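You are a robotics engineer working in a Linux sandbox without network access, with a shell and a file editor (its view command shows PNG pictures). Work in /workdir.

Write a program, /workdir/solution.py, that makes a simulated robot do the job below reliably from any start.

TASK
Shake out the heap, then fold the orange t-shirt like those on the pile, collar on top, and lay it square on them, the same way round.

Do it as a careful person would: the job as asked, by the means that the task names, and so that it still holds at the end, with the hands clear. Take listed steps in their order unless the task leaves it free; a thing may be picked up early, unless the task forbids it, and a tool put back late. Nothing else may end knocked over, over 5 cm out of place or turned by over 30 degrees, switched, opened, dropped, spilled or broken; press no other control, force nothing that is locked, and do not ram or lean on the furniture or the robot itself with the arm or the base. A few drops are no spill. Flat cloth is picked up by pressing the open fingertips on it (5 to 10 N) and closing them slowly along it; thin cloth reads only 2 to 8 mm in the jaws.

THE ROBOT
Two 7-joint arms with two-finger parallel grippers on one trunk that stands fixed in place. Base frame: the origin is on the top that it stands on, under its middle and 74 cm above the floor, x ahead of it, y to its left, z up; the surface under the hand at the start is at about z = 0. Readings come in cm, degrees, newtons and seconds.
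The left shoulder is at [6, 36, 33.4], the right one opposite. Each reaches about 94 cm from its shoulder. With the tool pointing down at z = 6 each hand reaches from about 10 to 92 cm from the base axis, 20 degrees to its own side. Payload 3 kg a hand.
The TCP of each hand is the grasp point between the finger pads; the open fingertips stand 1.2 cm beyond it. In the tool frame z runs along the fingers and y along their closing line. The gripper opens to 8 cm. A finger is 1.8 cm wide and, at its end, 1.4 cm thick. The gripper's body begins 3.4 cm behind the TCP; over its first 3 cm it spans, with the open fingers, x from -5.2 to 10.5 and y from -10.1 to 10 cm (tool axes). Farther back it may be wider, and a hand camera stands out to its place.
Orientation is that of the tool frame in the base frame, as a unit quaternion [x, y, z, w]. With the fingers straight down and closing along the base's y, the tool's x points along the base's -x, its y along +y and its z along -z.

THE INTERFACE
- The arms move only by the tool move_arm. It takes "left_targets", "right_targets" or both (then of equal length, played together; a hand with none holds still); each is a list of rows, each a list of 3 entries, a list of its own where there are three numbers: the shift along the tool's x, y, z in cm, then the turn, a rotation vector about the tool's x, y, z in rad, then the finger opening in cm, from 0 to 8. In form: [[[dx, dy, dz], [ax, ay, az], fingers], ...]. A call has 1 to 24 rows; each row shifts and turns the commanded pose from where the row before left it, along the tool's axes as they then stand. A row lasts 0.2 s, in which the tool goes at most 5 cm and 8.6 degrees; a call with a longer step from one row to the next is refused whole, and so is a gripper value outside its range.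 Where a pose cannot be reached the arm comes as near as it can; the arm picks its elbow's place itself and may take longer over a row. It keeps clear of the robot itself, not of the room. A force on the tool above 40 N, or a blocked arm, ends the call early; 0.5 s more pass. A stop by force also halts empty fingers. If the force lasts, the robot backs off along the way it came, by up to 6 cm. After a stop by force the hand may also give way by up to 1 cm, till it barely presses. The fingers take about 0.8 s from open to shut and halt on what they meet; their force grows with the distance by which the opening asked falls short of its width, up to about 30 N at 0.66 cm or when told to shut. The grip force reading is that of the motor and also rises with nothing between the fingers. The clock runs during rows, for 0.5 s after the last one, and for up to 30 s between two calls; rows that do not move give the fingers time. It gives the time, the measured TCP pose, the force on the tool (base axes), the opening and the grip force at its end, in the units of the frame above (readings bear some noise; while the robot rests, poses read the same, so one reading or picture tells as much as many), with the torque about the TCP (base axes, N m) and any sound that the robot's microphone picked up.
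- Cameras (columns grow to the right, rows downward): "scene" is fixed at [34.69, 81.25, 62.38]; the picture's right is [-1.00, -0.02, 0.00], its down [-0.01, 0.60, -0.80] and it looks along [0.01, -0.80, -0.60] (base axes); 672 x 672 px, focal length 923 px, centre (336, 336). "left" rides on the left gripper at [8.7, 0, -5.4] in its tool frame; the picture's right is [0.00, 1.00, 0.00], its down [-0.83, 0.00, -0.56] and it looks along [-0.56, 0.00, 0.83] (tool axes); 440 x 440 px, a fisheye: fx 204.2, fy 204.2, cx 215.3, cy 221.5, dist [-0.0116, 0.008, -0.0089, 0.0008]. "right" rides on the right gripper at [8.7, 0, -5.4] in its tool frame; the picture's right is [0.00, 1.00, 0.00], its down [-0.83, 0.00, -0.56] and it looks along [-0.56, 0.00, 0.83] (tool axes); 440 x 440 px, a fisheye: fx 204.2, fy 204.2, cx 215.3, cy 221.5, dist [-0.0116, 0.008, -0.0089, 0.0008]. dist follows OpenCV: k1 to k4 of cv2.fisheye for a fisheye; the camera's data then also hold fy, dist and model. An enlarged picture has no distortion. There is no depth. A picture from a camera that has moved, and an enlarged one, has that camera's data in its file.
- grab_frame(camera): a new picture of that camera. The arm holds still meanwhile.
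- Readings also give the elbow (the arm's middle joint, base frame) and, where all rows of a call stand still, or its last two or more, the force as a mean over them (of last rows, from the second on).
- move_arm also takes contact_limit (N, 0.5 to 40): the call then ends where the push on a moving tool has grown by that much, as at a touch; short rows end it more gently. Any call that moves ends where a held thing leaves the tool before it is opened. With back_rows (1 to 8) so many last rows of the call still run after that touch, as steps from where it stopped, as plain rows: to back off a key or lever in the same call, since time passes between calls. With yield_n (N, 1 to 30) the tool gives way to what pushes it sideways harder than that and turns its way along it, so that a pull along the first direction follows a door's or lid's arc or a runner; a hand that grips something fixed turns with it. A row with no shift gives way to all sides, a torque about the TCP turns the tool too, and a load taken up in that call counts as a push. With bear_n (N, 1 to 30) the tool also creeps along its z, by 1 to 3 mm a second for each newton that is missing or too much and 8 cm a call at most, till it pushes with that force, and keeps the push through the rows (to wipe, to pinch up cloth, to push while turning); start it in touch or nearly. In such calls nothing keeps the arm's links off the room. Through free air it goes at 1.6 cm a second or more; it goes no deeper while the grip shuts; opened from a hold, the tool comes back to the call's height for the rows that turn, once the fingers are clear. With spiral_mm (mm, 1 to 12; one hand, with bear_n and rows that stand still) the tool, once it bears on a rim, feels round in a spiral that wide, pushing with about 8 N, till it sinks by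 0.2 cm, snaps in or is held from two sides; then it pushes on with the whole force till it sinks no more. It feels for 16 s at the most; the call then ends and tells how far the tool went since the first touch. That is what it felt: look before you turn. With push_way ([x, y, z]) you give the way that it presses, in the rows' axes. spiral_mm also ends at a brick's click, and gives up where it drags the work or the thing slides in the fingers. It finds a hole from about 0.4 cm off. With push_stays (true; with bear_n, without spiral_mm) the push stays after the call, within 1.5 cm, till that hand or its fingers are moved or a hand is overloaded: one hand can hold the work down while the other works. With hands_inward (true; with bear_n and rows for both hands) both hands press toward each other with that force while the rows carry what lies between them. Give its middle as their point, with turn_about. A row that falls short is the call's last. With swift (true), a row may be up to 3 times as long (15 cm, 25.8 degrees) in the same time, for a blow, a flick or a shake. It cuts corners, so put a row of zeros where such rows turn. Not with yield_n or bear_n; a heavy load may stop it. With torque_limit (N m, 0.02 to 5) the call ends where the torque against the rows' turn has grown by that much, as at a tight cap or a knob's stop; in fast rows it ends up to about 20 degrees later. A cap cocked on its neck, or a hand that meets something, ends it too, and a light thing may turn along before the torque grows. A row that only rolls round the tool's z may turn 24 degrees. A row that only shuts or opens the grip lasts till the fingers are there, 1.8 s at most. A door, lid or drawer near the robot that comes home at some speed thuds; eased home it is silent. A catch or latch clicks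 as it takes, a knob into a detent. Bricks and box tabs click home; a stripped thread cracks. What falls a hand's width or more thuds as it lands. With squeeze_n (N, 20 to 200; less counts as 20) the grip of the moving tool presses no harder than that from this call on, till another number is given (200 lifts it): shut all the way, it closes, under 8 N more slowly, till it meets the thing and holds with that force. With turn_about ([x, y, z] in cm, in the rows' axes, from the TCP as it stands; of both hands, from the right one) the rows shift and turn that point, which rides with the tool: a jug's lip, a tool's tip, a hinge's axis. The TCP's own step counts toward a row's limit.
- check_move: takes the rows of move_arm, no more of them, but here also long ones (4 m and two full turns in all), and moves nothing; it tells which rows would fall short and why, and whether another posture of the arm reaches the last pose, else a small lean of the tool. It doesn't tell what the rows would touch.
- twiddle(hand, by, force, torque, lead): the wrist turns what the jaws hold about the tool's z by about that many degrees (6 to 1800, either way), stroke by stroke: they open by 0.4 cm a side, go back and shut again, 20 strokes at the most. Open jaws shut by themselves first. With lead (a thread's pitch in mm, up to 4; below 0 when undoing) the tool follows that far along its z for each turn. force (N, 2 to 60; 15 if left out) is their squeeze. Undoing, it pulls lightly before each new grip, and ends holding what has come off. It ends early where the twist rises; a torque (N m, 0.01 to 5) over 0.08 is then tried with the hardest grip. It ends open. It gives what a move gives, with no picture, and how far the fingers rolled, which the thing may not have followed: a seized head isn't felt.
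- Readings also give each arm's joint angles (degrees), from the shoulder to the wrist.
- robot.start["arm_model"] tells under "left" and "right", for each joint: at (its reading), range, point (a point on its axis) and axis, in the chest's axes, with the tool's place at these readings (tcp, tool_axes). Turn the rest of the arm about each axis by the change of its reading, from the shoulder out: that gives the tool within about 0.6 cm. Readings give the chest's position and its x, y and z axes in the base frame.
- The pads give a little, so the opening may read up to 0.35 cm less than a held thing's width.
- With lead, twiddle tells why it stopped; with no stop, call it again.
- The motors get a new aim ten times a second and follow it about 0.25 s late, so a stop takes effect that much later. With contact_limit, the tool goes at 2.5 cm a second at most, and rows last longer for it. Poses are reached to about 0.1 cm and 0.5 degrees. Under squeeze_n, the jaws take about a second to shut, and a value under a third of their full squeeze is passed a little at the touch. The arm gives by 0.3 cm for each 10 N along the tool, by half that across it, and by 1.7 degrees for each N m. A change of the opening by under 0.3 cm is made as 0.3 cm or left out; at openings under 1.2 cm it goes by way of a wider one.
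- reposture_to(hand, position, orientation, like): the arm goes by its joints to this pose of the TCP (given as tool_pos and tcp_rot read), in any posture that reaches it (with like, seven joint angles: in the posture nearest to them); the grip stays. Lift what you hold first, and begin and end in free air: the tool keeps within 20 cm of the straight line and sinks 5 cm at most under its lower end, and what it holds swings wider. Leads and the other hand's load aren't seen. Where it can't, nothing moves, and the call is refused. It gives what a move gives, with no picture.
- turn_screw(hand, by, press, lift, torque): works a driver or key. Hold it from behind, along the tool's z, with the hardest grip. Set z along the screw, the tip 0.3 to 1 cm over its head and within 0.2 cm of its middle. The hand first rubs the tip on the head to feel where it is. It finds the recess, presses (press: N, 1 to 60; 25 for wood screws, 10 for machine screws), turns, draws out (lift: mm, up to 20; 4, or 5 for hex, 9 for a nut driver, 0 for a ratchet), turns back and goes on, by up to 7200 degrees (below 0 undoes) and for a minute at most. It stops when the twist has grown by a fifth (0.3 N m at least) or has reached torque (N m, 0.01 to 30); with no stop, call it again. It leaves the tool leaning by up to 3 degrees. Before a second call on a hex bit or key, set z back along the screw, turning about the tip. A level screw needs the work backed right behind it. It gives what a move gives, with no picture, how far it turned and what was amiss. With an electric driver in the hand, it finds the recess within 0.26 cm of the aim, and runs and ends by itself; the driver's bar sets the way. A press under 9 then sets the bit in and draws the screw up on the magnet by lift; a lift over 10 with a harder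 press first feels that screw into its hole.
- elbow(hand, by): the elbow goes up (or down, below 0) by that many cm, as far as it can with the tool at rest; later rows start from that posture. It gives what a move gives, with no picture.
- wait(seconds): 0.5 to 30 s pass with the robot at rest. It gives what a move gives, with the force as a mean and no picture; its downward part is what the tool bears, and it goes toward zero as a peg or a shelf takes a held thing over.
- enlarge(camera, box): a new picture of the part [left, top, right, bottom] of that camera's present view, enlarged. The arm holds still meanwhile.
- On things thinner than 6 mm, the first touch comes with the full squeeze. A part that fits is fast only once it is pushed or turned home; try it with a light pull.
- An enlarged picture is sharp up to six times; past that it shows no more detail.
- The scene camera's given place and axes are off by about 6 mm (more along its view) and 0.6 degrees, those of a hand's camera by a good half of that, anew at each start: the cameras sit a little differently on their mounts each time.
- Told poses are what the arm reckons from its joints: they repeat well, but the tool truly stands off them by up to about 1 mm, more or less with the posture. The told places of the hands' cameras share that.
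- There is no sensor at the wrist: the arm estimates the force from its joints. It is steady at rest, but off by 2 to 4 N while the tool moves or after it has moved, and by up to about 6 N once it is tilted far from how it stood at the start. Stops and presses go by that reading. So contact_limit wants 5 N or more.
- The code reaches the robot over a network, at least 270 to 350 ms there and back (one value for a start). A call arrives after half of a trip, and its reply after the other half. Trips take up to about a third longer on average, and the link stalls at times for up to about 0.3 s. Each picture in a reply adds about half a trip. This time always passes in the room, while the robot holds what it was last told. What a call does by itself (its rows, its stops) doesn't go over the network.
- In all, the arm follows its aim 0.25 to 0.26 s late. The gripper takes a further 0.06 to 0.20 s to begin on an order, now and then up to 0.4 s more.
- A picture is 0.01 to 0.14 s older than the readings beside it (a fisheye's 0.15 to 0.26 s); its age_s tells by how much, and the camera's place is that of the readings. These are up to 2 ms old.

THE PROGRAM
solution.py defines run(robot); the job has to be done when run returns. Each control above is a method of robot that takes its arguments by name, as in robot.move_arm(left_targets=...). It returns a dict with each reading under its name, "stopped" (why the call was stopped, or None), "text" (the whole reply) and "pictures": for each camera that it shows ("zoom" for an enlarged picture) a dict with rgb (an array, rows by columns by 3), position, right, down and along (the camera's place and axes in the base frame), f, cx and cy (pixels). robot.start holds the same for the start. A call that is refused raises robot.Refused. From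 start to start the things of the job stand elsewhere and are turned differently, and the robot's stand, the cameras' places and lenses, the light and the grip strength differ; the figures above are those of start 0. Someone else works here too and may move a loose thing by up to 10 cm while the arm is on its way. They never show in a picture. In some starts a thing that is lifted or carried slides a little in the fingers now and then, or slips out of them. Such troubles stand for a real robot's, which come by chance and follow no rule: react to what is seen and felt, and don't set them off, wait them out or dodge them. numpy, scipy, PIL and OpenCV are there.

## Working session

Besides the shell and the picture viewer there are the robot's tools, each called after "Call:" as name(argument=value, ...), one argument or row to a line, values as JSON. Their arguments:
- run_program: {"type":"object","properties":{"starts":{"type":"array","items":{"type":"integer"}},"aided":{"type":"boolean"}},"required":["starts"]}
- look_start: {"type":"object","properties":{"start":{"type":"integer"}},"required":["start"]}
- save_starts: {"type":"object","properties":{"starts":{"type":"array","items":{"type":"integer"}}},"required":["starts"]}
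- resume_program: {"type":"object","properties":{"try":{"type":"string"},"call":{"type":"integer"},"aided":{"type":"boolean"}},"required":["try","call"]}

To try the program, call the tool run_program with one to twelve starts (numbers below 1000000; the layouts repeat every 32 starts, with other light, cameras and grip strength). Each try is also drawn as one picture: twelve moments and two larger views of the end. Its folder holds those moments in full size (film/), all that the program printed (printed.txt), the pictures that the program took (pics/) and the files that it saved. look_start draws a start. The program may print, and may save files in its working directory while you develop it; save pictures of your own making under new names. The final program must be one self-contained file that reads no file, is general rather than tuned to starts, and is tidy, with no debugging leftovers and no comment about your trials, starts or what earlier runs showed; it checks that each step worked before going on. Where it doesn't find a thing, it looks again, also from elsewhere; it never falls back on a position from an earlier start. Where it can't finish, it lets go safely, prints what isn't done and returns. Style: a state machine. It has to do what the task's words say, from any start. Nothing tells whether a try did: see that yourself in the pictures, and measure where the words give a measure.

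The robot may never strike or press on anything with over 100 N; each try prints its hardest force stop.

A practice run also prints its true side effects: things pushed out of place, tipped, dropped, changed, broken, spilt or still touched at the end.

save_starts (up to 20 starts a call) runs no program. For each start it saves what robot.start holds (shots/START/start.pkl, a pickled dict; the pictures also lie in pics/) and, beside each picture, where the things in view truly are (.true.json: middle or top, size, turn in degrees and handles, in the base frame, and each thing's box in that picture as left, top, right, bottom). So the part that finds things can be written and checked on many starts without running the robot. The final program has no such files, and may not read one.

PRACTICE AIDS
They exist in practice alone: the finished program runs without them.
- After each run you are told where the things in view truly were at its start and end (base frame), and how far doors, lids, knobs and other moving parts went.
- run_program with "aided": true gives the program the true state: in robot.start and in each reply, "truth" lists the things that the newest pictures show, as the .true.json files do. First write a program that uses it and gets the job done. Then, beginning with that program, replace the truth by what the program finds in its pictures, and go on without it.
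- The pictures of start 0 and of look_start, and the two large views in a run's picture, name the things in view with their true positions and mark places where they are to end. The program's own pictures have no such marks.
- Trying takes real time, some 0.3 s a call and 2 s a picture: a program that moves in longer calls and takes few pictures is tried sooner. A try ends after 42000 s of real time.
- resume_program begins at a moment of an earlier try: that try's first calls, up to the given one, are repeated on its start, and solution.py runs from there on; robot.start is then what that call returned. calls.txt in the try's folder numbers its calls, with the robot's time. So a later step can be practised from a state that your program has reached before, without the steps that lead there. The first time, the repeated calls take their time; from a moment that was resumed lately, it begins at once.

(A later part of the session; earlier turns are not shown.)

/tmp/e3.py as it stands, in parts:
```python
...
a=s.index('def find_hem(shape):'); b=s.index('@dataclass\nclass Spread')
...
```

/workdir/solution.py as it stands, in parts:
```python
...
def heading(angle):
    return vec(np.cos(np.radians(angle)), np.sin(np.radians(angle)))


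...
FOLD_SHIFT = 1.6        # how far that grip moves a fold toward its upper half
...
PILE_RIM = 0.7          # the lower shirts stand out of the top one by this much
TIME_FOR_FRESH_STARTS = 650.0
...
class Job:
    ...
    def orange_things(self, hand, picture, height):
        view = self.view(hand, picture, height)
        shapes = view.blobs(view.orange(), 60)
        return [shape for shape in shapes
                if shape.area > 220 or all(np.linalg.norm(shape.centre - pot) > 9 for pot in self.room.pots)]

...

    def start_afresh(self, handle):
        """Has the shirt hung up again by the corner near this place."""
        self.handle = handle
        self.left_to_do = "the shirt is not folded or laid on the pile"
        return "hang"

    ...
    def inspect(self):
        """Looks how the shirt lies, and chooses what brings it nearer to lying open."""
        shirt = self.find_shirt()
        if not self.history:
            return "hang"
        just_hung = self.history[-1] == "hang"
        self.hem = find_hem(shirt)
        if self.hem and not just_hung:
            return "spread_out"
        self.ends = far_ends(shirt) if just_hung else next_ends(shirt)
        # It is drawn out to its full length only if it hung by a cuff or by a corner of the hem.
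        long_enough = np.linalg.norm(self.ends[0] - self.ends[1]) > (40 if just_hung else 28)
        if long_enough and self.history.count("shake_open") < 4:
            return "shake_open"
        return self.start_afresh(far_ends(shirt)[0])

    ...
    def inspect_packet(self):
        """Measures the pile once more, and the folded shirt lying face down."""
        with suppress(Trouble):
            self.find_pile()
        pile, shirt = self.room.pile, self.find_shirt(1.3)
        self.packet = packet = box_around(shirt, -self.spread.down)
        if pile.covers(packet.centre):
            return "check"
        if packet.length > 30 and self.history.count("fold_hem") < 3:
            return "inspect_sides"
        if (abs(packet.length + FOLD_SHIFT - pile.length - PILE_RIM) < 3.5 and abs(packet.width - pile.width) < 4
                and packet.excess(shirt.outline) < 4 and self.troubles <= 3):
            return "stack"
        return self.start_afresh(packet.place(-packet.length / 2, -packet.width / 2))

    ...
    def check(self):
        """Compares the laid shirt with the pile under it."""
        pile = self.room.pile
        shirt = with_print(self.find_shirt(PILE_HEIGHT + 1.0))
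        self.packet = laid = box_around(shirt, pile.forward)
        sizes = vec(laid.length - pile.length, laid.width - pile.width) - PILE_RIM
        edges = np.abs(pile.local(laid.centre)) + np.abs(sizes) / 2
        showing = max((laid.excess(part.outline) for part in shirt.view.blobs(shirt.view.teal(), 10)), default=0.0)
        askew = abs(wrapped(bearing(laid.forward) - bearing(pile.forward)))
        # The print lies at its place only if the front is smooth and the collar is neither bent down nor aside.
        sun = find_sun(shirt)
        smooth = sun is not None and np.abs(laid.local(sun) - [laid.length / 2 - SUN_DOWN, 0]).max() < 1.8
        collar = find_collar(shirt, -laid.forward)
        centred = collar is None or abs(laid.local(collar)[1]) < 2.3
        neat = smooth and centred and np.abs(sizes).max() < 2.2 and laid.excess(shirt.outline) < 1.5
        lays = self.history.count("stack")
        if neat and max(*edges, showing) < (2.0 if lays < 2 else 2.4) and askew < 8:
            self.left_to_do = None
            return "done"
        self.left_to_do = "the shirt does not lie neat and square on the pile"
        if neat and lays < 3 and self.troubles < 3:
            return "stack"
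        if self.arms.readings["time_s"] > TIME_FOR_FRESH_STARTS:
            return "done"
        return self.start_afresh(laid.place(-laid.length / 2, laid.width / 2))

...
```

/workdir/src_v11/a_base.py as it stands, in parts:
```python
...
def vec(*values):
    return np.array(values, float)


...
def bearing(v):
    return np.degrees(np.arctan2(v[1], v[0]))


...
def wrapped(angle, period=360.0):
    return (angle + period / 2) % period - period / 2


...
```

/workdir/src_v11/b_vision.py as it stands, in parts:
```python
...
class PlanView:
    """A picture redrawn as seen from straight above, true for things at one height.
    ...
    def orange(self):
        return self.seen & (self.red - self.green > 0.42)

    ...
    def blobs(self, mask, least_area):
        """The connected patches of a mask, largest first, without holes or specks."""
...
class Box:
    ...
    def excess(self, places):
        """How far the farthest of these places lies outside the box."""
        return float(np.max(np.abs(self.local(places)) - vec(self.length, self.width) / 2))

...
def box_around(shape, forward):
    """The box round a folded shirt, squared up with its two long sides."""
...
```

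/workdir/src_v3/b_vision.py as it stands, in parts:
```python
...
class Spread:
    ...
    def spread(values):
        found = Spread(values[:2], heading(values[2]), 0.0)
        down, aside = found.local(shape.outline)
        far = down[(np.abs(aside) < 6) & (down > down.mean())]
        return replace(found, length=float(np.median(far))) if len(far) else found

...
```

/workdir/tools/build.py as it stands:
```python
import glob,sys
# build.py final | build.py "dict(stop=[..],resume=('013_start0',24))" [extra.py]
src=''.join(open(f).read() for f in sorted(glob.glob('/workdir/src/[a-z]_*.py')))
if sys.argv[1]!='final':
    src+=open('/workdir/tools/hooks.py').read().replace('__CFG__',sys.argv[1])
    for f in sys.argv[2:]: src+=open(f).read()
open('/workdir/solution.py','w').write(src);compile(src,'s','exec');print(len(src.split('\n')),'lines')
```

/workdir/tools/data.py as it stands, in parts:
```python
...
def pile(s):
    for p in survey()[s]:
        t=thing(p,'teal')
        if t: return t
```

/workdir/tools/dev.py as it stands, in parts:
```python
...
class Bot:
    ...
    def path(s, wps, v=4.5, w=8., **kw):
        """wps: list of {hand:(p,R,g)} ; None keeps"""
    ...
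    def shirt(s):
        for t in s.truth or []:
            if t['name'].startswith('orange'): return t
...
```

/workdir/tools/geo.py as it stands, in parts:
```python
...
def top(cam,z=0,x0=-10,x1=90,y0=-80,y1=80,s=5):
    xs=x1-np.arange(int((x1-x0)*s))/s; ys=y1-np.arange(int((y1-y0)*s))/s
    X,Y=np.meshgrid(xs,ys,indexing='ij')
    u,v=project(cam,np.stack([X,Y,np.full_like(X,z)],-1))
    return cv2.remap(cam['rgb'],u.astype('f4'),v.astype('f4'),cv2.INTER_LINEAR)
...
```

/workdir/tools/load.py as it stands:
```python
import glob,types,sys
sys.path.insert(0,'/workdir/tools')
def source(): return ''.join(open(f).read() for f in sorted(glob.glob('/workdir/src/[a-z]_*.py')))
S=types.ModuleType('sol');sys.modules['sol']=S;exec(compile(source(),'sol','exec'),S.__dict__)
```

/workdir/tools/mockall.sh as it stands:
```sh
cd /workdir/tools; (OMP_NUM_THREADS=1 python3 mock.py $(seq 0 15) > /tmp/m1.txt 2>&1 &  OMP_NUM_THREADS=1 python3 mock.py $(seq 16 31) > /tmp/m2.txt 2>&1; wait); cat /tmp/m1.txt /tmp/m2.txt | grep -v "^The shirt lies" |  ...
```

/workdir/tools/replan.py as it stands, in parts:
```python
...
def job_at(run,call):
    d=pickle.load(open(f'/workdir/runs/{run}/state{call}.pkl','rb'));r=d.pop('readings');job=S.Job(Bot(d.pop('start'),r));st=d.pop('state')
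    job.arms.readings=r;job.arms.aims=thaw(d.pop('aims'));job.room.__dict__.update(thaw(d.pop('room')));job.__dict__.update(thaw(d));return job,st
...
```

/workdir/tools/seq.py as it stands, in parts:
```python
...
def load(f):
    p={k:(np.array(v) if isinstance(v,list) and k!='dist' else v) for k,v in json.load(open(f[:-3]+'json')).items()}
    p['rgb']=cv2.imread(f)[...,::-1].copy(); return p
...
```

View /workdir/viz/a.png

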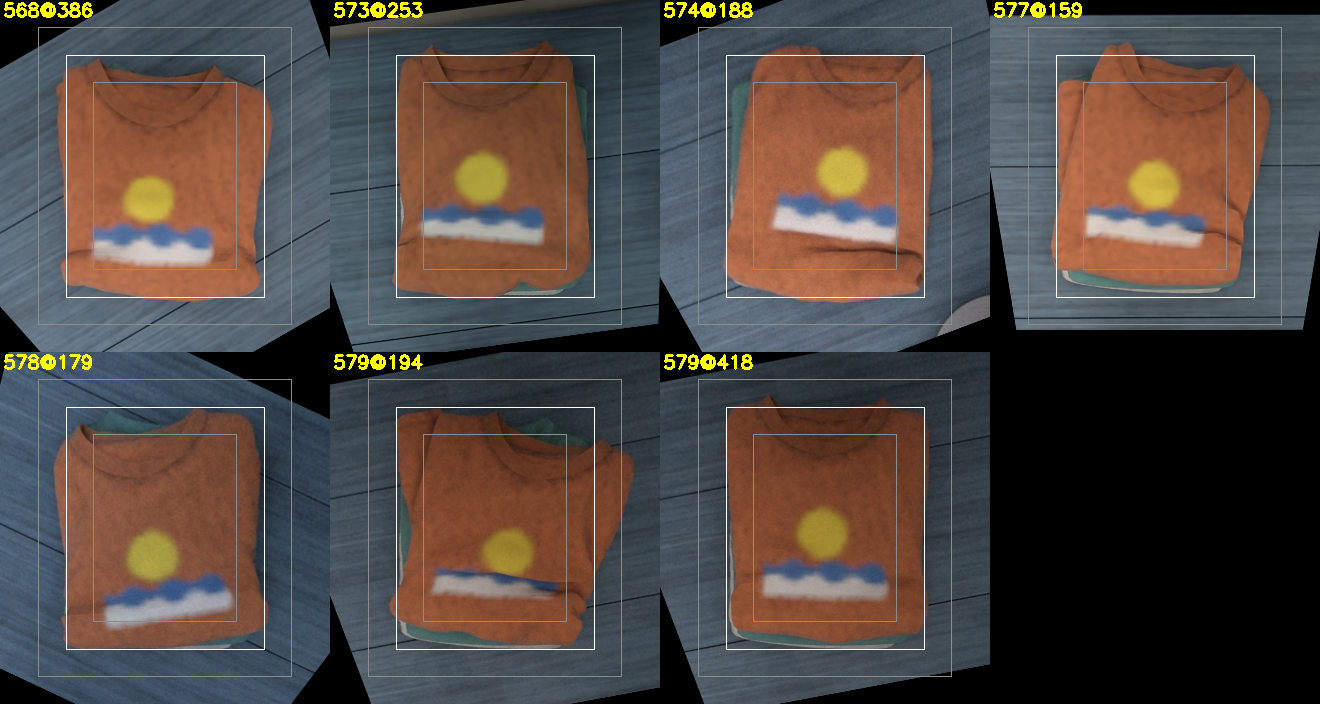

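```bash
cd /workdir && python3 tools/chk2.py 032 | cut -c1-170; python3 tools/chk2.py 033 569 570 571 572 575 576 | cut -c1-170; python3 tools/seq.py 033_start568 s=4.6 per=6 h=26; cp viz/a.png viz/b.png; python3 tools/seq.py 033_start573 s=4.6 per=6 h=26; grep -v "move_arm$\|reposture_to$\|grab_frame$\|enlarge$" runs/033_start57[39]/calls.txt | head
```

```text
556 169 LW 20.5 16.4 sizes [-1.1 -1.3] off [ 1.0 -0.3] edges [ 1.5  1.0] teal 0.0 excess 1.1 turn 2.5 sun [ 0.9  0.8] collar False
557 155 LW 21.8 17.7 sizes [-0.2 -0.4] off [ 0.8  0.2] edges [ 0.9  0.4] teal 0.0 excess 0.7 turn -0.7 sun [ 0.8  0.8] collar 1.5
558 156 LW 21.7 18.0 sizes [-0.3 -0.2] off [-0.4 -0.1] edges [ 0.6  0.2] teal 0.0 excess 0.5 turn -0.4 sun [ 0.5 -0.1] collar -0.4
559 155 LW 23.0 17.2 sizes [ 0.8 -1.0] off [-0.0  1.1] edges [ 0.4  1.6] teal 0.0 excess 0.7 turn 2.8 sun [ 0.2  0.5] collar -0.7
560 162 LW 23.0 18.3 sizes [ 0.6 -0.1] off [-0.5 -0.7] edges [ 0.8  0.8] teal 0.0 excess 0.5 turn -6.3 sun [ 0.5 -0.2] collar -0.6
561 155 LW 20.9 15.9 sizes [-1.0 -1.9] off [ 1.1 -0.7] edges [ 1.6  1.6] teal 0.0 excess 0.5 turn -2.0 sun [ 1.5  0.7] collar False
562 203 LW 21.7 17.2 sizes [-0.2 -0.7] off [ 0.2  0.2] edges [ 0.3  0.6] teal 0.0 excess 0.6 turn 1.1 sun [ 1.3 -0.4] collar -0.6
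563 157 LW 21.7 17.4 sizes [-0.5 -0.8] off [ 1.2 -0.5] edges [ 1.5  0.9] teal 0.0 excess 1.2 turn -2.6 sun [ 1.5  0.7] collar False
564 163 LW 22.1 17.5 sizes [ 0.2 -0.4] off [ 0.8 -0.4] edges [ 0.9  0.6] teal 0.0 excess 0.9 turn 0.1 sun [ 1.2  0.9] collar False
565 176 LW 20.8 17.5 sizes [-1.1 -0.4] off [ 0.9  0.3] edges [ 1.4  0.4] teal 0.0 excess 1.3 turn -2.0 sun [ 0.7 -0.2] collar 0.2
566 182 LW 21.4 17.2 sizes [-0.4 -0.7] off [ 1.2 -0.1] edges [ 1.4  0.4] teal 0.0 excess 0.4 turn -3.0 sun [ 1.2  0.4] collar False
567 153 LW 22.1 16.7 sizes [ 0.1 -1.3] off [ 0.4  0.5] edges [ 0.4  1.1] teal 0.0 excess 0.3 turn 0.5 sun [ 1.1  0.5] collar False
569 154 LW 21.7 17.6 sizes [-0.2 -0.4] off [ 0.4  0.3] edges [ 0.5  0.5] teal 0.0 excess 0.7 turn 0.9 sun [ 0.2  0.7] collar 1.3
570 158 LW 21.2 16.3 sizes [-0.8 -1.8] off [ 0.0 -0.0] edges [ 0.5  0.9] teal 0.0 excess 0.7 turn -0.2 sun [ 1.2  0.4] collar 0.9
571 171 LW 22.8 17.4 sizes [ 0.7 -0.8] off [ 0.3 -0.2] edges [ 0.7  0.6] teal 0.0 excess 0.5 turn 1.8 sun [ 0.3  0.2] collar -0.5
572 152 LW 21.6 16.8 sizes [-0.6 -1.3] off [-0.1  0.6] edges [ 0.4  1.2] teal 0.0 excess 0.7 turn -3.3 sun [ 0.4  0.3] collar 0.0
575 158 LW 22.3 17.5 sizes [ 0.4 -0.6] off [ 0.7 -0.2] edges [ 0.9  0.5] teal 0.0 excess 0.5 turn 1.9 sun [ 0.9  0.2] collar False
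576 160 LW 21.2 17.3 sizes [-0.9 -0.8] off [ 0.9  0.3] edges [ 1.4  0.7] teal 0.0 excess 0.6 turn -3.5 sun [ 1.2  0.8] collar 1.1
(952, 1428, 3)
(714, 1428, 3)
```

View /workdir/viz/b.png

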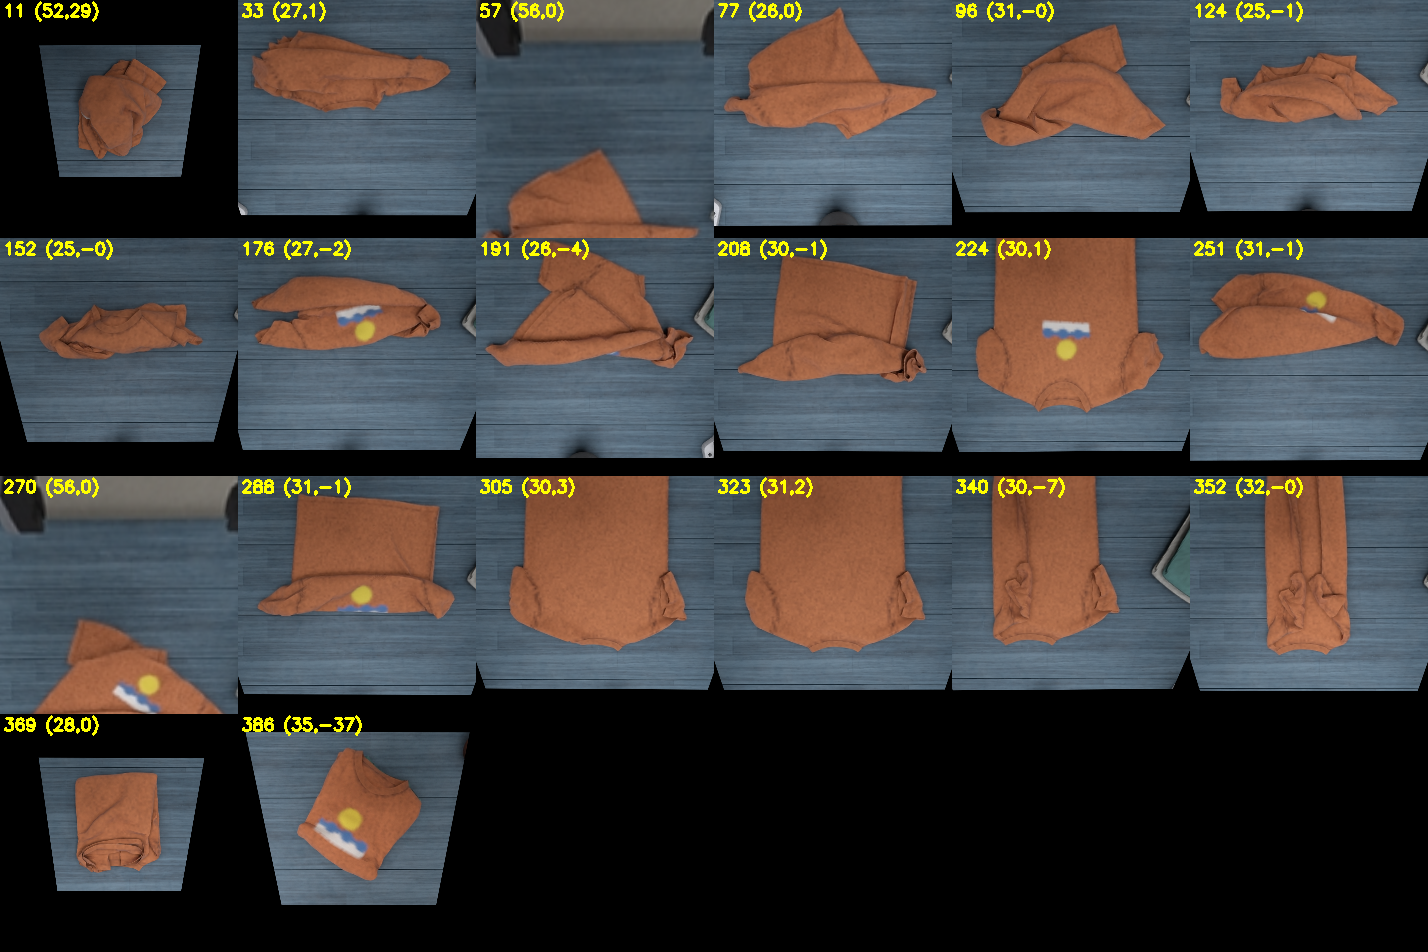

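View /workdir/viz/a.png

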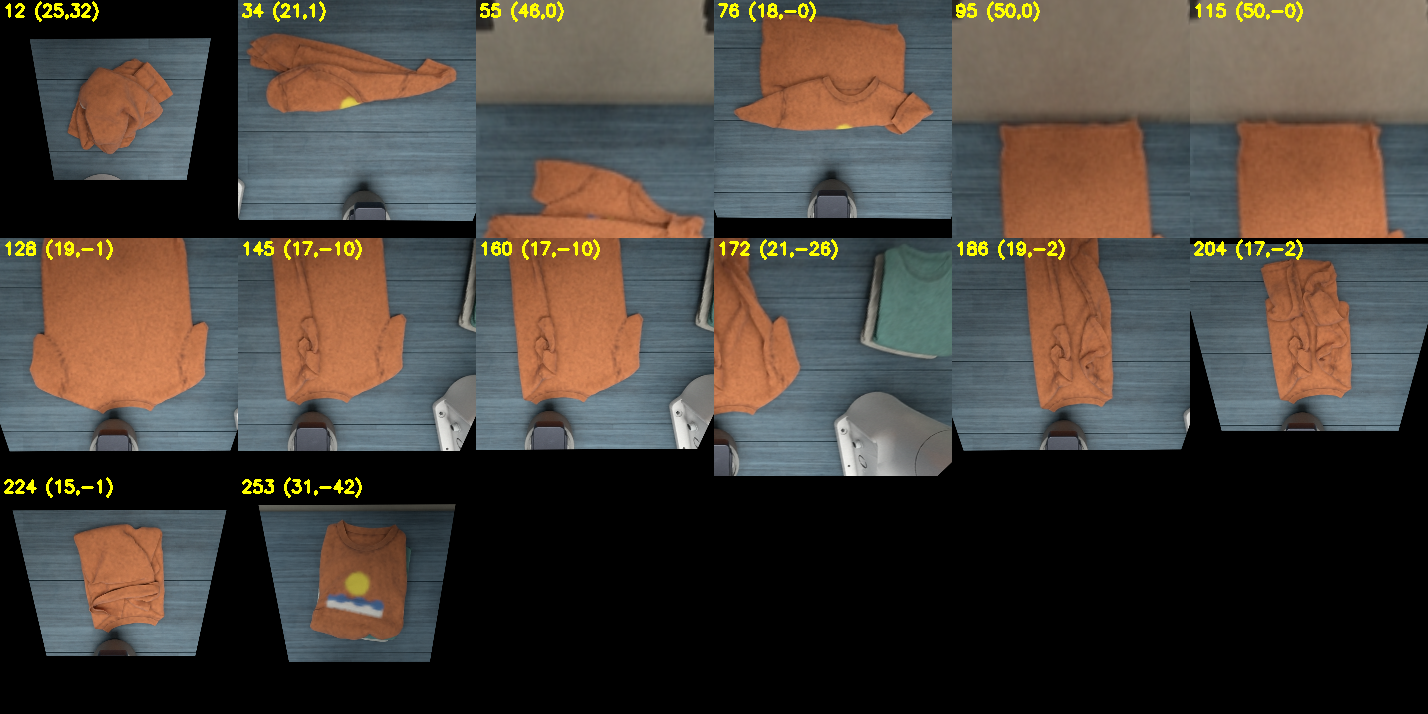

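```bash
cd /workdir && cat > /tmp/pkv.py <<'EOF'
import sys,glob,numpy as np,cv2
sys.path.insert(0,'/workdir/tools')
from seq import load
from geo import top
rows=[]
for d,last in (('033_start577',159),('033_start578',179),('033_start579',194),('033_start576',160)):
    F=[f for f in sorted(glob.glob(f'/workdir/runs/{d}/pics/*_zoom.png')) if int(f.split('/')[-1][:3])<last][-4:]
    ims=[]
    for f in F:
        p=load(f); im=top(p,1.0,8,66,-22,26,6).copy(); cv2.putText(im,d[-3:]+'@'+f.split('/')[-1][:3],(3,16),0,.55,(255,255,0),2); ims.append(im)
    rows.append(np.hstack(ims))
cv2.imwrite('/workdir/viz/a.png',np.vstack(rows)[...,::-1])
EOF
python3 /tmp/pkv.py; grep -n "SUN_DOWN" src/*.py; awk '{printf "%s:%s:%s ",$1,$2,substr($4,1,3)}' runs/033_start579/calls.txt | cut -c1-5200 | tail -c 3400
```

```text
src/a_base.py:27:SUN_DOWN = 13.3         # the yellow sun of the print on its front
src/d_task.py:613:        smooth = sun is not None and np.abs(laid.local(sun) - [laid.length / 2 - SUN_DOWN, 0]).max() < 1.8
:280.6:rep 125:280.9:gra 126:284.2:mov 127:286.4:rep 128:286.7:gra 129:287.3:enl 130:295.4:mov 131:297.1:rep 132:300.1:mov 133:302.5:mov 134:303.5:mov 135:306.9:mov 136:308.1:mov 137:313.5:mov 138:315.4:rep 139:315.7:gra 140:319.0:mov 141:320.7:rep 142:321.0:gra 143:321.6:enl 144:329.5:mov 145:331.2:rep 146:333.8:rep 147:335.7:mov 148:337.9:mov 149:340.9:mov 150:341.9:mov 151:347.9:mov 152:351.3:mov 153:354.3:mov 154:355.6:mov 155:362.2:mov 156:363.3:mov 157:363.6:gra 158:364.1:enl 159:369.3:mov 160:371.4:rep 161:373.1:mov 162:375.3:mov 163:379.1:mov 164:380.3:mov 165:386.2:mov 166:388.4:rep 167:389.5:mov 168:392.1:mov 169:396.4:mov 170:398.7:mov 171:399.9:mov 172:403.3:mov 173:405.5:rep 174:405.9:gra 175:408.6:mov 176:410.2:rep 177:410.5:gra 178:411.1:enl 179:419.1:mov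 180:421.8:rep 181:423.6:rep 182:425.4:mov 183:427.3:mov 184:429.5:mov 185:433.6:mov 186:434.6:mov 187:439.3:mov 188:440.7:rep 189:443.3:mov 190:447.6:mov 191:449.8:mov 192:451.3:mov 193:457.4:mov 194:459.5:rep 195:459.9:gra 196:460.4:enl 197:467.6:mov 198:469.2:rep 199:471.2:mov 200:473.4:mov 201:477.1:mov 202:478.8:mov 203:482.2:mov 204:483.9:rep 205:486.4:mov 206:489.9:mov 207:492.4:mov 208:493.7:mov 209:498.1:mov 210:499.8:rep 211:501.6:rep 212:503.3:rep 213:503.6:gra 214:504.2:enl 215:507.6:rep 216:509.4:rep 217:511.1:rep 218:515.0:mov 219:516.8:rep 220:519.0:mov 221:521.2:mov 222:525.2:mov 223:526.2:mov 224:530.8:mov 225:533.4:mov 226:537.0:mov 227:539.5:mov 228:541.5:mov 229:546.0:mov 230:547.6:rep 231:549.3:rep 232:550.9:rep 233:552.5:rep 234:552.9:gra 235:553.4:enl 236:556.6:rep 237:558.3:rep 238:559.9:rep 239:562.9:mov 240:564.8:mov 241:567.0:mov 242:569.5:mov 243:570.5:mov 244:574.0:mov 245:576.5:rep 246:578.1:rep 247:580.6:mov 248:583.5:mov 249:586.2:mov 250:588.4:mov 251:589.7:mov 252:592.7:mov 253:593.1:gra 254:593.6:enl 255:599.8:mov 256:601.7:rep 257:604.2:rep 258:606.1:mov 259:608.3:mov 260:616.5:mov 261:617.6:mov 262:623.3:mov 263:626.6:mov 264:628.0:rep 265:630.5:mov 266:634.8:mov 267:638.5:mov 268:639.7:mov 269:645.9:mov 270:647.7:rep 271:653.1:mov 272:653.5:gra 273:654.0:enl 274:660.6:mov 275:662.5:mov 276:664.8:mov 277:667.6:mov 278:668.8:mov 279:672.1:mov 280:674.5:mov 281:678.1:mov 282:681.3:mov 283:682.5:mov 284:686.9:mov 285:688.4:rep 286:689.9:rep 287:691.5:rep 288:691.8:gra 289:692.4:enl 290:695.5:rep 291:697.1:rep 292:698.6:rep 293:701.3:mov 294:703.0:rep 295:704.9:mov 296:707.1:mov 297:709.6:mov 298:710.6:mov 299:714.1:mov 300:716.4:rep 301:718.9:mov 302:721.8:mov 303:724.5:mov 304:727.1:mov 305:728.3:mov 306:732.1:mov 307:732.5:gra 308:733.0:enl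 309:738.2:mov 310:739.9:rep 311:741.8:mov 312:744.0:mov 313:746.5:mov 314:747.5:mov 315:750.1:mov 316:757.2:mov 317:759.2:mov 318:762.2:mov 319:762.6:gra 320:763.1:enl 321:767.0:mov 322:768.7:rep 323:770.6:mov 324:772.9:mov 325:775.3:mov 326:776.3:mov 327:778.8:mov 328:781.2:mov 329:782.5:mov 330:785.7:mov 331:786.1:gra 332:786.6:enl 333:792.7:mov 334:794.6:mov 335:796.9:mov 336:799.3:mov 337:800.3:mov 338:804.1:mov 339:806.8:mov 340:808.0:mov 341:809.5:rep 342:811.0:rep 343:815.6:mov 344:817.1:rep 345:818.8:rep 346:819.3:gra 347:822.5:mov 348:823.9:rep 349:824.3:gra 350:824.8:enl 351:832.6:mov 352:834.4:rep 353:836.1:rep 354:838.0:mov 355:840.3:mov 356:842.8:mov 357:843.8:mov 358:849.7:mov 359:851.3:rep 360:854.6:mov 361:857.0:mov 362:858.2:mov 363:864.1:mov 364:865.1:mov 365:865.5:gra 366:866.1:enl 
```

View /workdir/viz/a.png

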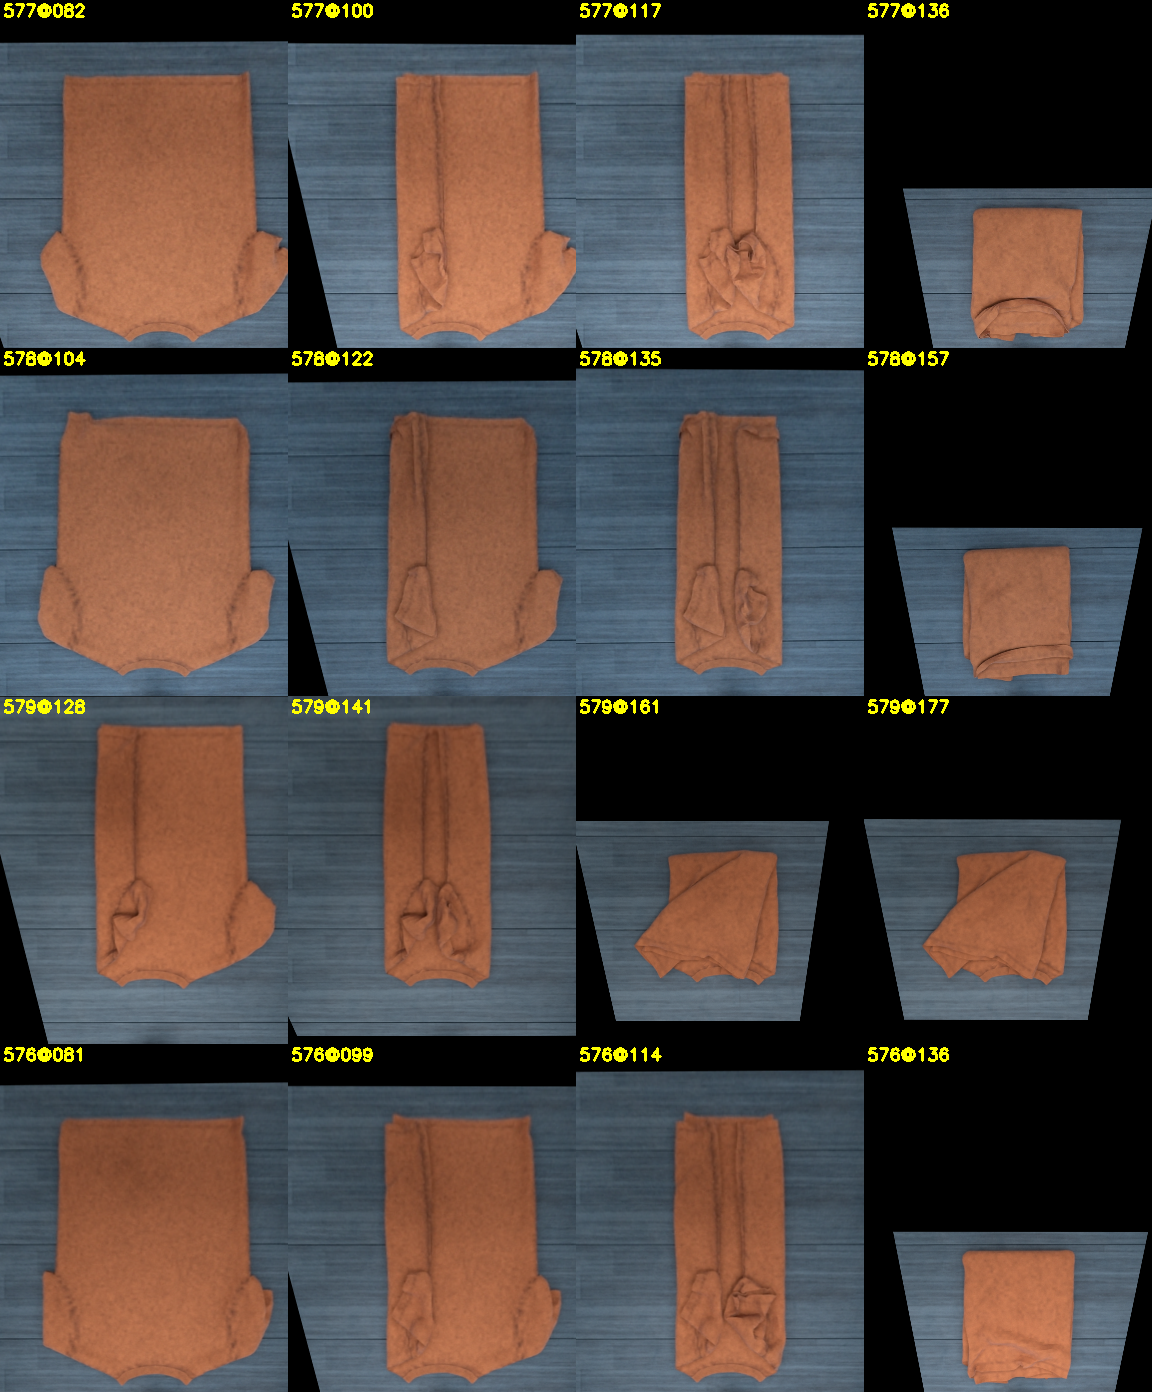

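```bash
cd /workdir && cat > /tmp/pkm.py <<'EOF'
import sys,glob,numpy as np,cv2
sys.path.insert(0,'/workdir/tools')
from seq import load
from load import S
for d in sorted(glob.glob('/workdir/runs/03[23]_start*')):
    col=S.PlanView(load(d+'/pics/000_right.png'),0,(22,48,-10,50)).table_colour
    F=sorted(glob.glob(d+'/pics/*.png')); prev=None
    for k,f in enumerate(F):
        if 'zoom' not in f or k<8: continue
        is_packet='left' in F[k-1][-9:] and 'right' in F[k-2][-9:]
        if is_packet:
            def shape(f,z):
                v=S.PlanView(load(f),z,(2,72,-30,45),col); return v.blobs(v.orange(),220)[0]
            sh=shape(f,1.3); strip=S.box_around(shape(prev,.9),S.vec(-1,0)); b=S.box_around(sh,strip.forward)
            print(d[-3:],f.split('/')[-1][:3],'L %.1f W %.1f excess %.1f turn %.1f fill %.2f'%(b.length,b.width,b.excess(sh.outline),S.wrapped(S.bearing(b.forward)-S.bearing(strip.forward)),sh.area/b.length/b.width))
        prev=f if not is_packet else prev
EOF
python3 /tmp/pkm.py; grep -h "excess" runs/03[01]_start*/notes.txt | grep "sun False" | awk '{printf "%s ",$2}'
```

```text
556 150 L 21.5 W 16.7 excess 0.3 turn 0.7 fill 0.97
557 136 L 21.0 W 17.0 excess 0.5 turn -1.1 fill 0.99
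558 137 L 21.8 W 18.5 excess 0.8 turn 1.9 fill 0.98
559 129 L 21.4 W 17.2 excess 0.2 turn -0.3 fill 0.97
560 143 L 21.7 W 18.3 excess 0.3 turn -1.0 fill 0.97
561 134 L 20.7 W 16.3 excess 0.4 turn 1.2 fill 0.99
562 183 L 21.9 W 17.3 excess 0.6 turn 0.1 fill 0.95
563 138 L 21.7 W 18.2 excess 0.9 turn -1.2 fill 0.96
564 135 L 21.2 W 17.0 excess 0.1 turn -0.3 fill 0.97
565 152 L 21.2 W 17.2 excess 0.6 turn 1.2 fill 0.97
566 164 L 20.8 W 16.8 excess 0.4 turn 0.8 fill 0.99
567 134 L 21.9 W 16.9 excess 0.3 turn 0.2 fill 0.96
568 369 L 20.7 W 17.5 excess 0.3 turn 1.4 fill 0.97
569 127 L 21.8 W 17.0 excess 0.6 turn -1.0 fill 0.98
570 139 L 21.5 W 17.2 excess 0.8 turn 3.2 fill 0.97
571 150 L 21.6 W 17.0 excess 0.5 turn -0.3 fill 0.98
572 131 L 21.3 W 16.8 excess 0.4 turn -1.3 fill 0.99
573 224 L 22.4 W 17.0 excess 1.1 turn -1.6 fill 0.95
574 169 L 23.1 W 17.1 excess 0.4 turn -2.3 fill 0.95
574 368 L 24.4 W 17.8 excess 1.3 turn -4.2 fill 0.93
575 139 L 21.8 W 16.8 excess 0.4 turn -0.4 fill 0.97
576 136 L 22.0 W 17.7 excess 0.5 turn -2.7 fill 0.97
577 136 L 21.5 W 17.8 excess 0.2 turn -1.7 fill 0.97
578 157 L 21.7 W 17.5 excess 0.2 turn 0.6 fill 0.97
579 161 L 22.2 W 19.8 excess 2.5 turn -12.1 fill 0.92
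579 177 L 22.3 W 19.7 excess 2.5 turn -13.2 fill 0.91
579 401 L 21.2 W 18.0 excess 0.3 turn -1.0 fill 0.98
0.3 0.3 3.3 0.5 0.8 0.3 0.8 0.3 0.6 0.4 0.2 0.3 0.9 0.6 0.2 0.3 0.3 0.4 1.4 0.6 0.5 0.4 
```

```bash
cd /workdir && cat > /tmp/e5.py <<'EOF'
import sys
sys.path.insert(0,'/workdir/tools'); from sub import *
sub(A,"SUN_DOWN = 13.3         # the yellow sun of the print on its front\n","SUN_DOWN = 12.4         # the yellow sun of the print, seen from above on the folded shirt's arched front\n")
sub(D,"        if self.hem and not just_hung:\n","        if self.hem and not just_hung and self.troubles <= 3:\n")
sub(D,'''        if long_enough and self.history.count("shake_open") < 4:\n''','''        if long_enough and self.history.count("shake_open") < 4 and self.troubles <= 7:\n''')
sub(D,'''        if (abs(packet.length + FOLD_SHIFT - pile.length - PILE_RIM) < 3.5 and abs(packet.width - pile.width) < 4
                and packet.excess(shirt.outline) < 4 and self.troubles <= 3):
            return "stack"
''','''        fits = abs(packet.length + FOLD_SHIFT - pile.length - PILE_RIM) < 3.5 and abs(packet.width - pile.width) < 4
        straight = packet.excess(shirt.outline) < 2.2 and -packet.forward @ self.spread.down > heading(8)[0]
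        if fits and (straight or self.is_late()) and self.troubles <= 3:
            return "stack"
''')
sub(D,'''        if self.arms.readings["time_s"] > TIME_FOR_FRESH_STARTS:
            return "done"
''','''        if self.is_late():
            return "done"
''')
sub(D,'''    def start_afresh(self, handle):
''','''    def is_late(self):
        return self.arms.readings["time_s"] > TIME_FOR_FRESH_STARTS

    def start_afresh(self, handle):
''')
EOF
python3 /tmp/e5.py; awk 'length>120{print FILENAME": "FNR}' src/*.py; python3 tools/build.py final; diff solution_v11.py solution.py; rm -rf src_v12; cp -r src src_v12
cat > /tmp/pkm2.py <<'EOF'
# the new straightness test on logged packets of the dev runs, with the spread that the program really had
import sys,glob,pickle,numpy as np
sys.path.insert(0,'/workdir/tools')
from replan import job_at,S
for d in sorted(glob.glob('/workdir/runs/03[01]_start*')):
    P=pickle.load(open(d+'/pics.pkl','rb')); calls=sorted(int(f.split('state')[1][:-4]) for f in glob.glob(d+'/state*.pkl'))
    for p in P:
        if p['tag']!='inspect_packet' or not p['zoom']: continue
        job,_=job_at(d.split('/')[-1],max(c for c in calls if c<p['call']))
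        sh=job.orange_things(p['cam'],p,1.3)[0]; b=S.box_around(sh,-job.spread.down)
        print(d[-3:],'ex %.1f turn %.1f'%(b.excess(sh.outline),np.degrees(np.arccos(min(1,-b.forward@job.spread.down)))),end=' | ')
EOF
python3 /tmp/pkm2.py; echo; bash tools/mockall.sh 60 | awk '{print $4,$5}' | sort | uniq -c
```

```text
1488 lines
27c27
< SUN_DOWN = 13.3         # the yellow sun of the print on its front
---
> SUN_DOWN = 12.4         # the yellow sun of the print, seen from above on the folded shirt's arched front
1097a1098,1100
>     def is_late(self):
>         return self.arms.readings["time_s"] > TIME_FOR_FRESH_STARTS
> 
1131c1134
<         if self.hem and not just_hung:
---
>         if self.hem and not just_hung and self.troubles <= 3:
1136c1139
<         if long_enough and self.history.count("shake_open") < 4:
---
>         if long_enough and self.history.count("shake_open") < 4 and self.troubles <= 7:
1365,1366c1368,1370
<         if (abs(packet.length + FOLD_SHIFT - pile.length - PILE_RIM) < 3.5 and abs(packet.width - pile.width) < 4
<                 and packet.excess(shirt.outline) < 4 and self.troubles <= 3):
---
>         fits = abs(packet.length + FOLD_SHIFT - pile.length - PILE_RIM) < 3.5 and abs(packet.width - pile.width) < 4
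>         straight = packet.excess(shirt.outline) < 2.2 and -packet.forward @ self.spread.down > heading(8)[0]
>         if fits and (straight or self.is_late()) and self.troubles <= 3:
1435c1439
<         if self.arms.readings["time_s"] > TIME_FOR_FRESH_STARTS:
---
>         if self.is_late():
512 ex 0.3 turn 0.9 | 513 ex 0.3 turn 0.8 | 514 ex 0.5 turn 0.0 | 515 ex 0.8 turn 2.4 | 516 ex 0.3 turn 1.6 | 517 ex 0.8 turn 3.0 | 518 ex 0.3 turn 0.3 | 519 ex 0.6 turn 5.4 | 520 ex 0.4 turn 0.0 | 521 ex 0.2 turn 0.6 | 522 ex 0.3 turn 0.1 | 524 ex 0.9 turn 1.4 | 525 ex 0.6 turn 4.0 | 526 ex 0.2 turn 2.0 | 527 ex 0.3 turn 0.2 | 528 ex 0.3 turn 0.9 | 529 ex 0.4 turn 0.6 | 530 ex 1.4 turn 2.8 | 533 ex 0.6 turn 0.1 | 534 ex 0.5 turn 0.8 | 555 ex 0.4 turn 0.4 | 
     32 ['stack', 'check']
```

```bash
cd /workdir && sed -i 's/self.spread.down > heading(8)\[0\]/self.spread.down > heading(10)[0]/' src/d_task.py && awk 'length>120{print FILENAME": "FNR}' src/*.py; python3 tools/build.py final && rm -rf src_v12 && cp -r src src_v12 && cp solution.py solution_v12.py && (cd tools && OMP_NUM_THREADS=1 python3 mock.py 9 | cut -c1-90); python3 tools/build.py final; cmp solution.py solution_v12.py && grep -c "dev hooks\|pickle\|open(" solution.py; grep -n "shake_open(\|_open(" solution.py
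```

```text
1488 lines
The shirt lies folded on the pile.
9 wall 55 ['stack', 'check'] 18 N 22 T 7.0 top 11,0 L 34  rl lr draw10@34 g31.8 END rows 6
    hang pin left [38.8 25.6  2.6] cam dir [-0.9  0.4] lean [15. -5.]
    hang rel left [ 36.  -18.    3.1] cam dir [-0.4  0.9] lean [0. 0.]
    shake_open pin left [36.  22.7  2.4] cam dir [0. 1.] lean [ -0. -10.]
    shake_open pin right [ 36.1 -16.4   2.4] cam dir [-0. -1.] lean [ 0. 10.]
    shake_open rel left [22.  20.1  7.1] cam dir [0.1 0.9] lean [ 25. -25.]
    shake_open rel right [ 22.  -20.1   7.1] cam dir [ 0.1 -0.9] lean [25. 25.]
    spread_out pin left [43.7 14.6  2.4] cam dir [-1. -0.] lean [10. -0.]
    spread_out pin right [ 43.5 -14.6   2.4] cam dir [-1. -0.] lean [10. -0.]
    spread_out rel left [50.5 13.3  2.7] cam dir [-0.9  0.1] lean [-20. -20.]
    spread_out rel right [ 50.5 -13.3   2.7] cam dir [-0.9 -0. ] lean [-20.  10.]
    fold_side pin left [48.1 15.1  2.3] cam dir [-1.  0.] lean [ 0. -0.]
    fold_side pin right [24.1 21.3  2.4] cam dir [-1.  0.] lean [-10.  -0.]
    fold_side rel left [48.   4.9  2.7] cam dir [-1.  0.] lean [ 0. -5.]
    fold_side rel right [24.4  1.   2.7] cam dir [-1. -0.] lean [-5. 10.]
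    fold_side pin left [ 20.9 -21.3   2.3] cam dir [-1. -0.] lean [ 0. -0.]
    fold_side pin right [ 47.1 -14.    2.3] cam dir [-1. -0.] lean [-0.  0.]
    fold_side rel left [20.9  1.7  3.1] cam dir [-1. -0.] lean [ 10. -10.]
    fold_side rel right [47.1 -3.7  3.1] cam dir [-1. -0.] lean [  5. -30.]
    draw_in pin left [44.9  8.6  3.5] cam dir [-0.7  0.7] lean [ 5. 10.]
    draw_in pin right [43.8 -8.3  3.7] cam dir [-0.7  0.6] lean [ 10. -25.]
    draw_in rel left [34.5  7.4  3.3] cam dir [-0.7  0.7] lean [15. 10.]
    draw_in rel right [34.5 -6.4  3.3] cam dir [-0.6  0.5] lean [ 20. -30.]
    fold_hem pin left [42.5  8.   3. ] cam dir [-0.  -0.8] lean [-0. 35.]
    fold_hem pin right [42.5 -6.4  2.9] cam dir [-0.  -0.9] lean [ -0. -20.]
    fold_hem rel left [21.2  7.2  4.5] cam dir [ 0.1 -0.9] lean [30. 25.]
    fold_hem rel right [21.2 -6.1  4.5] cam dir [-0.1 -0.9] lean [ 25. -25.]
    stack pin left [31.4  7.9  3.8] cam dir [-0.   0.9] lean [10. 20.]
    stack pin right [31.5 -7.6  3.8] cam dir [0.  0.8] lean [ 10. -35.]
    stack rel left [ 24.2 -37.8   8.8] cam dir [-0.4  0.8] lean [25. 30.]
    stack rel right [ 29.2 -50.4   8.8] cam dir [-0.3  0.9] lean [ 20. -15.]
1488 lines
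1
1174:    def shake_open(self):
```

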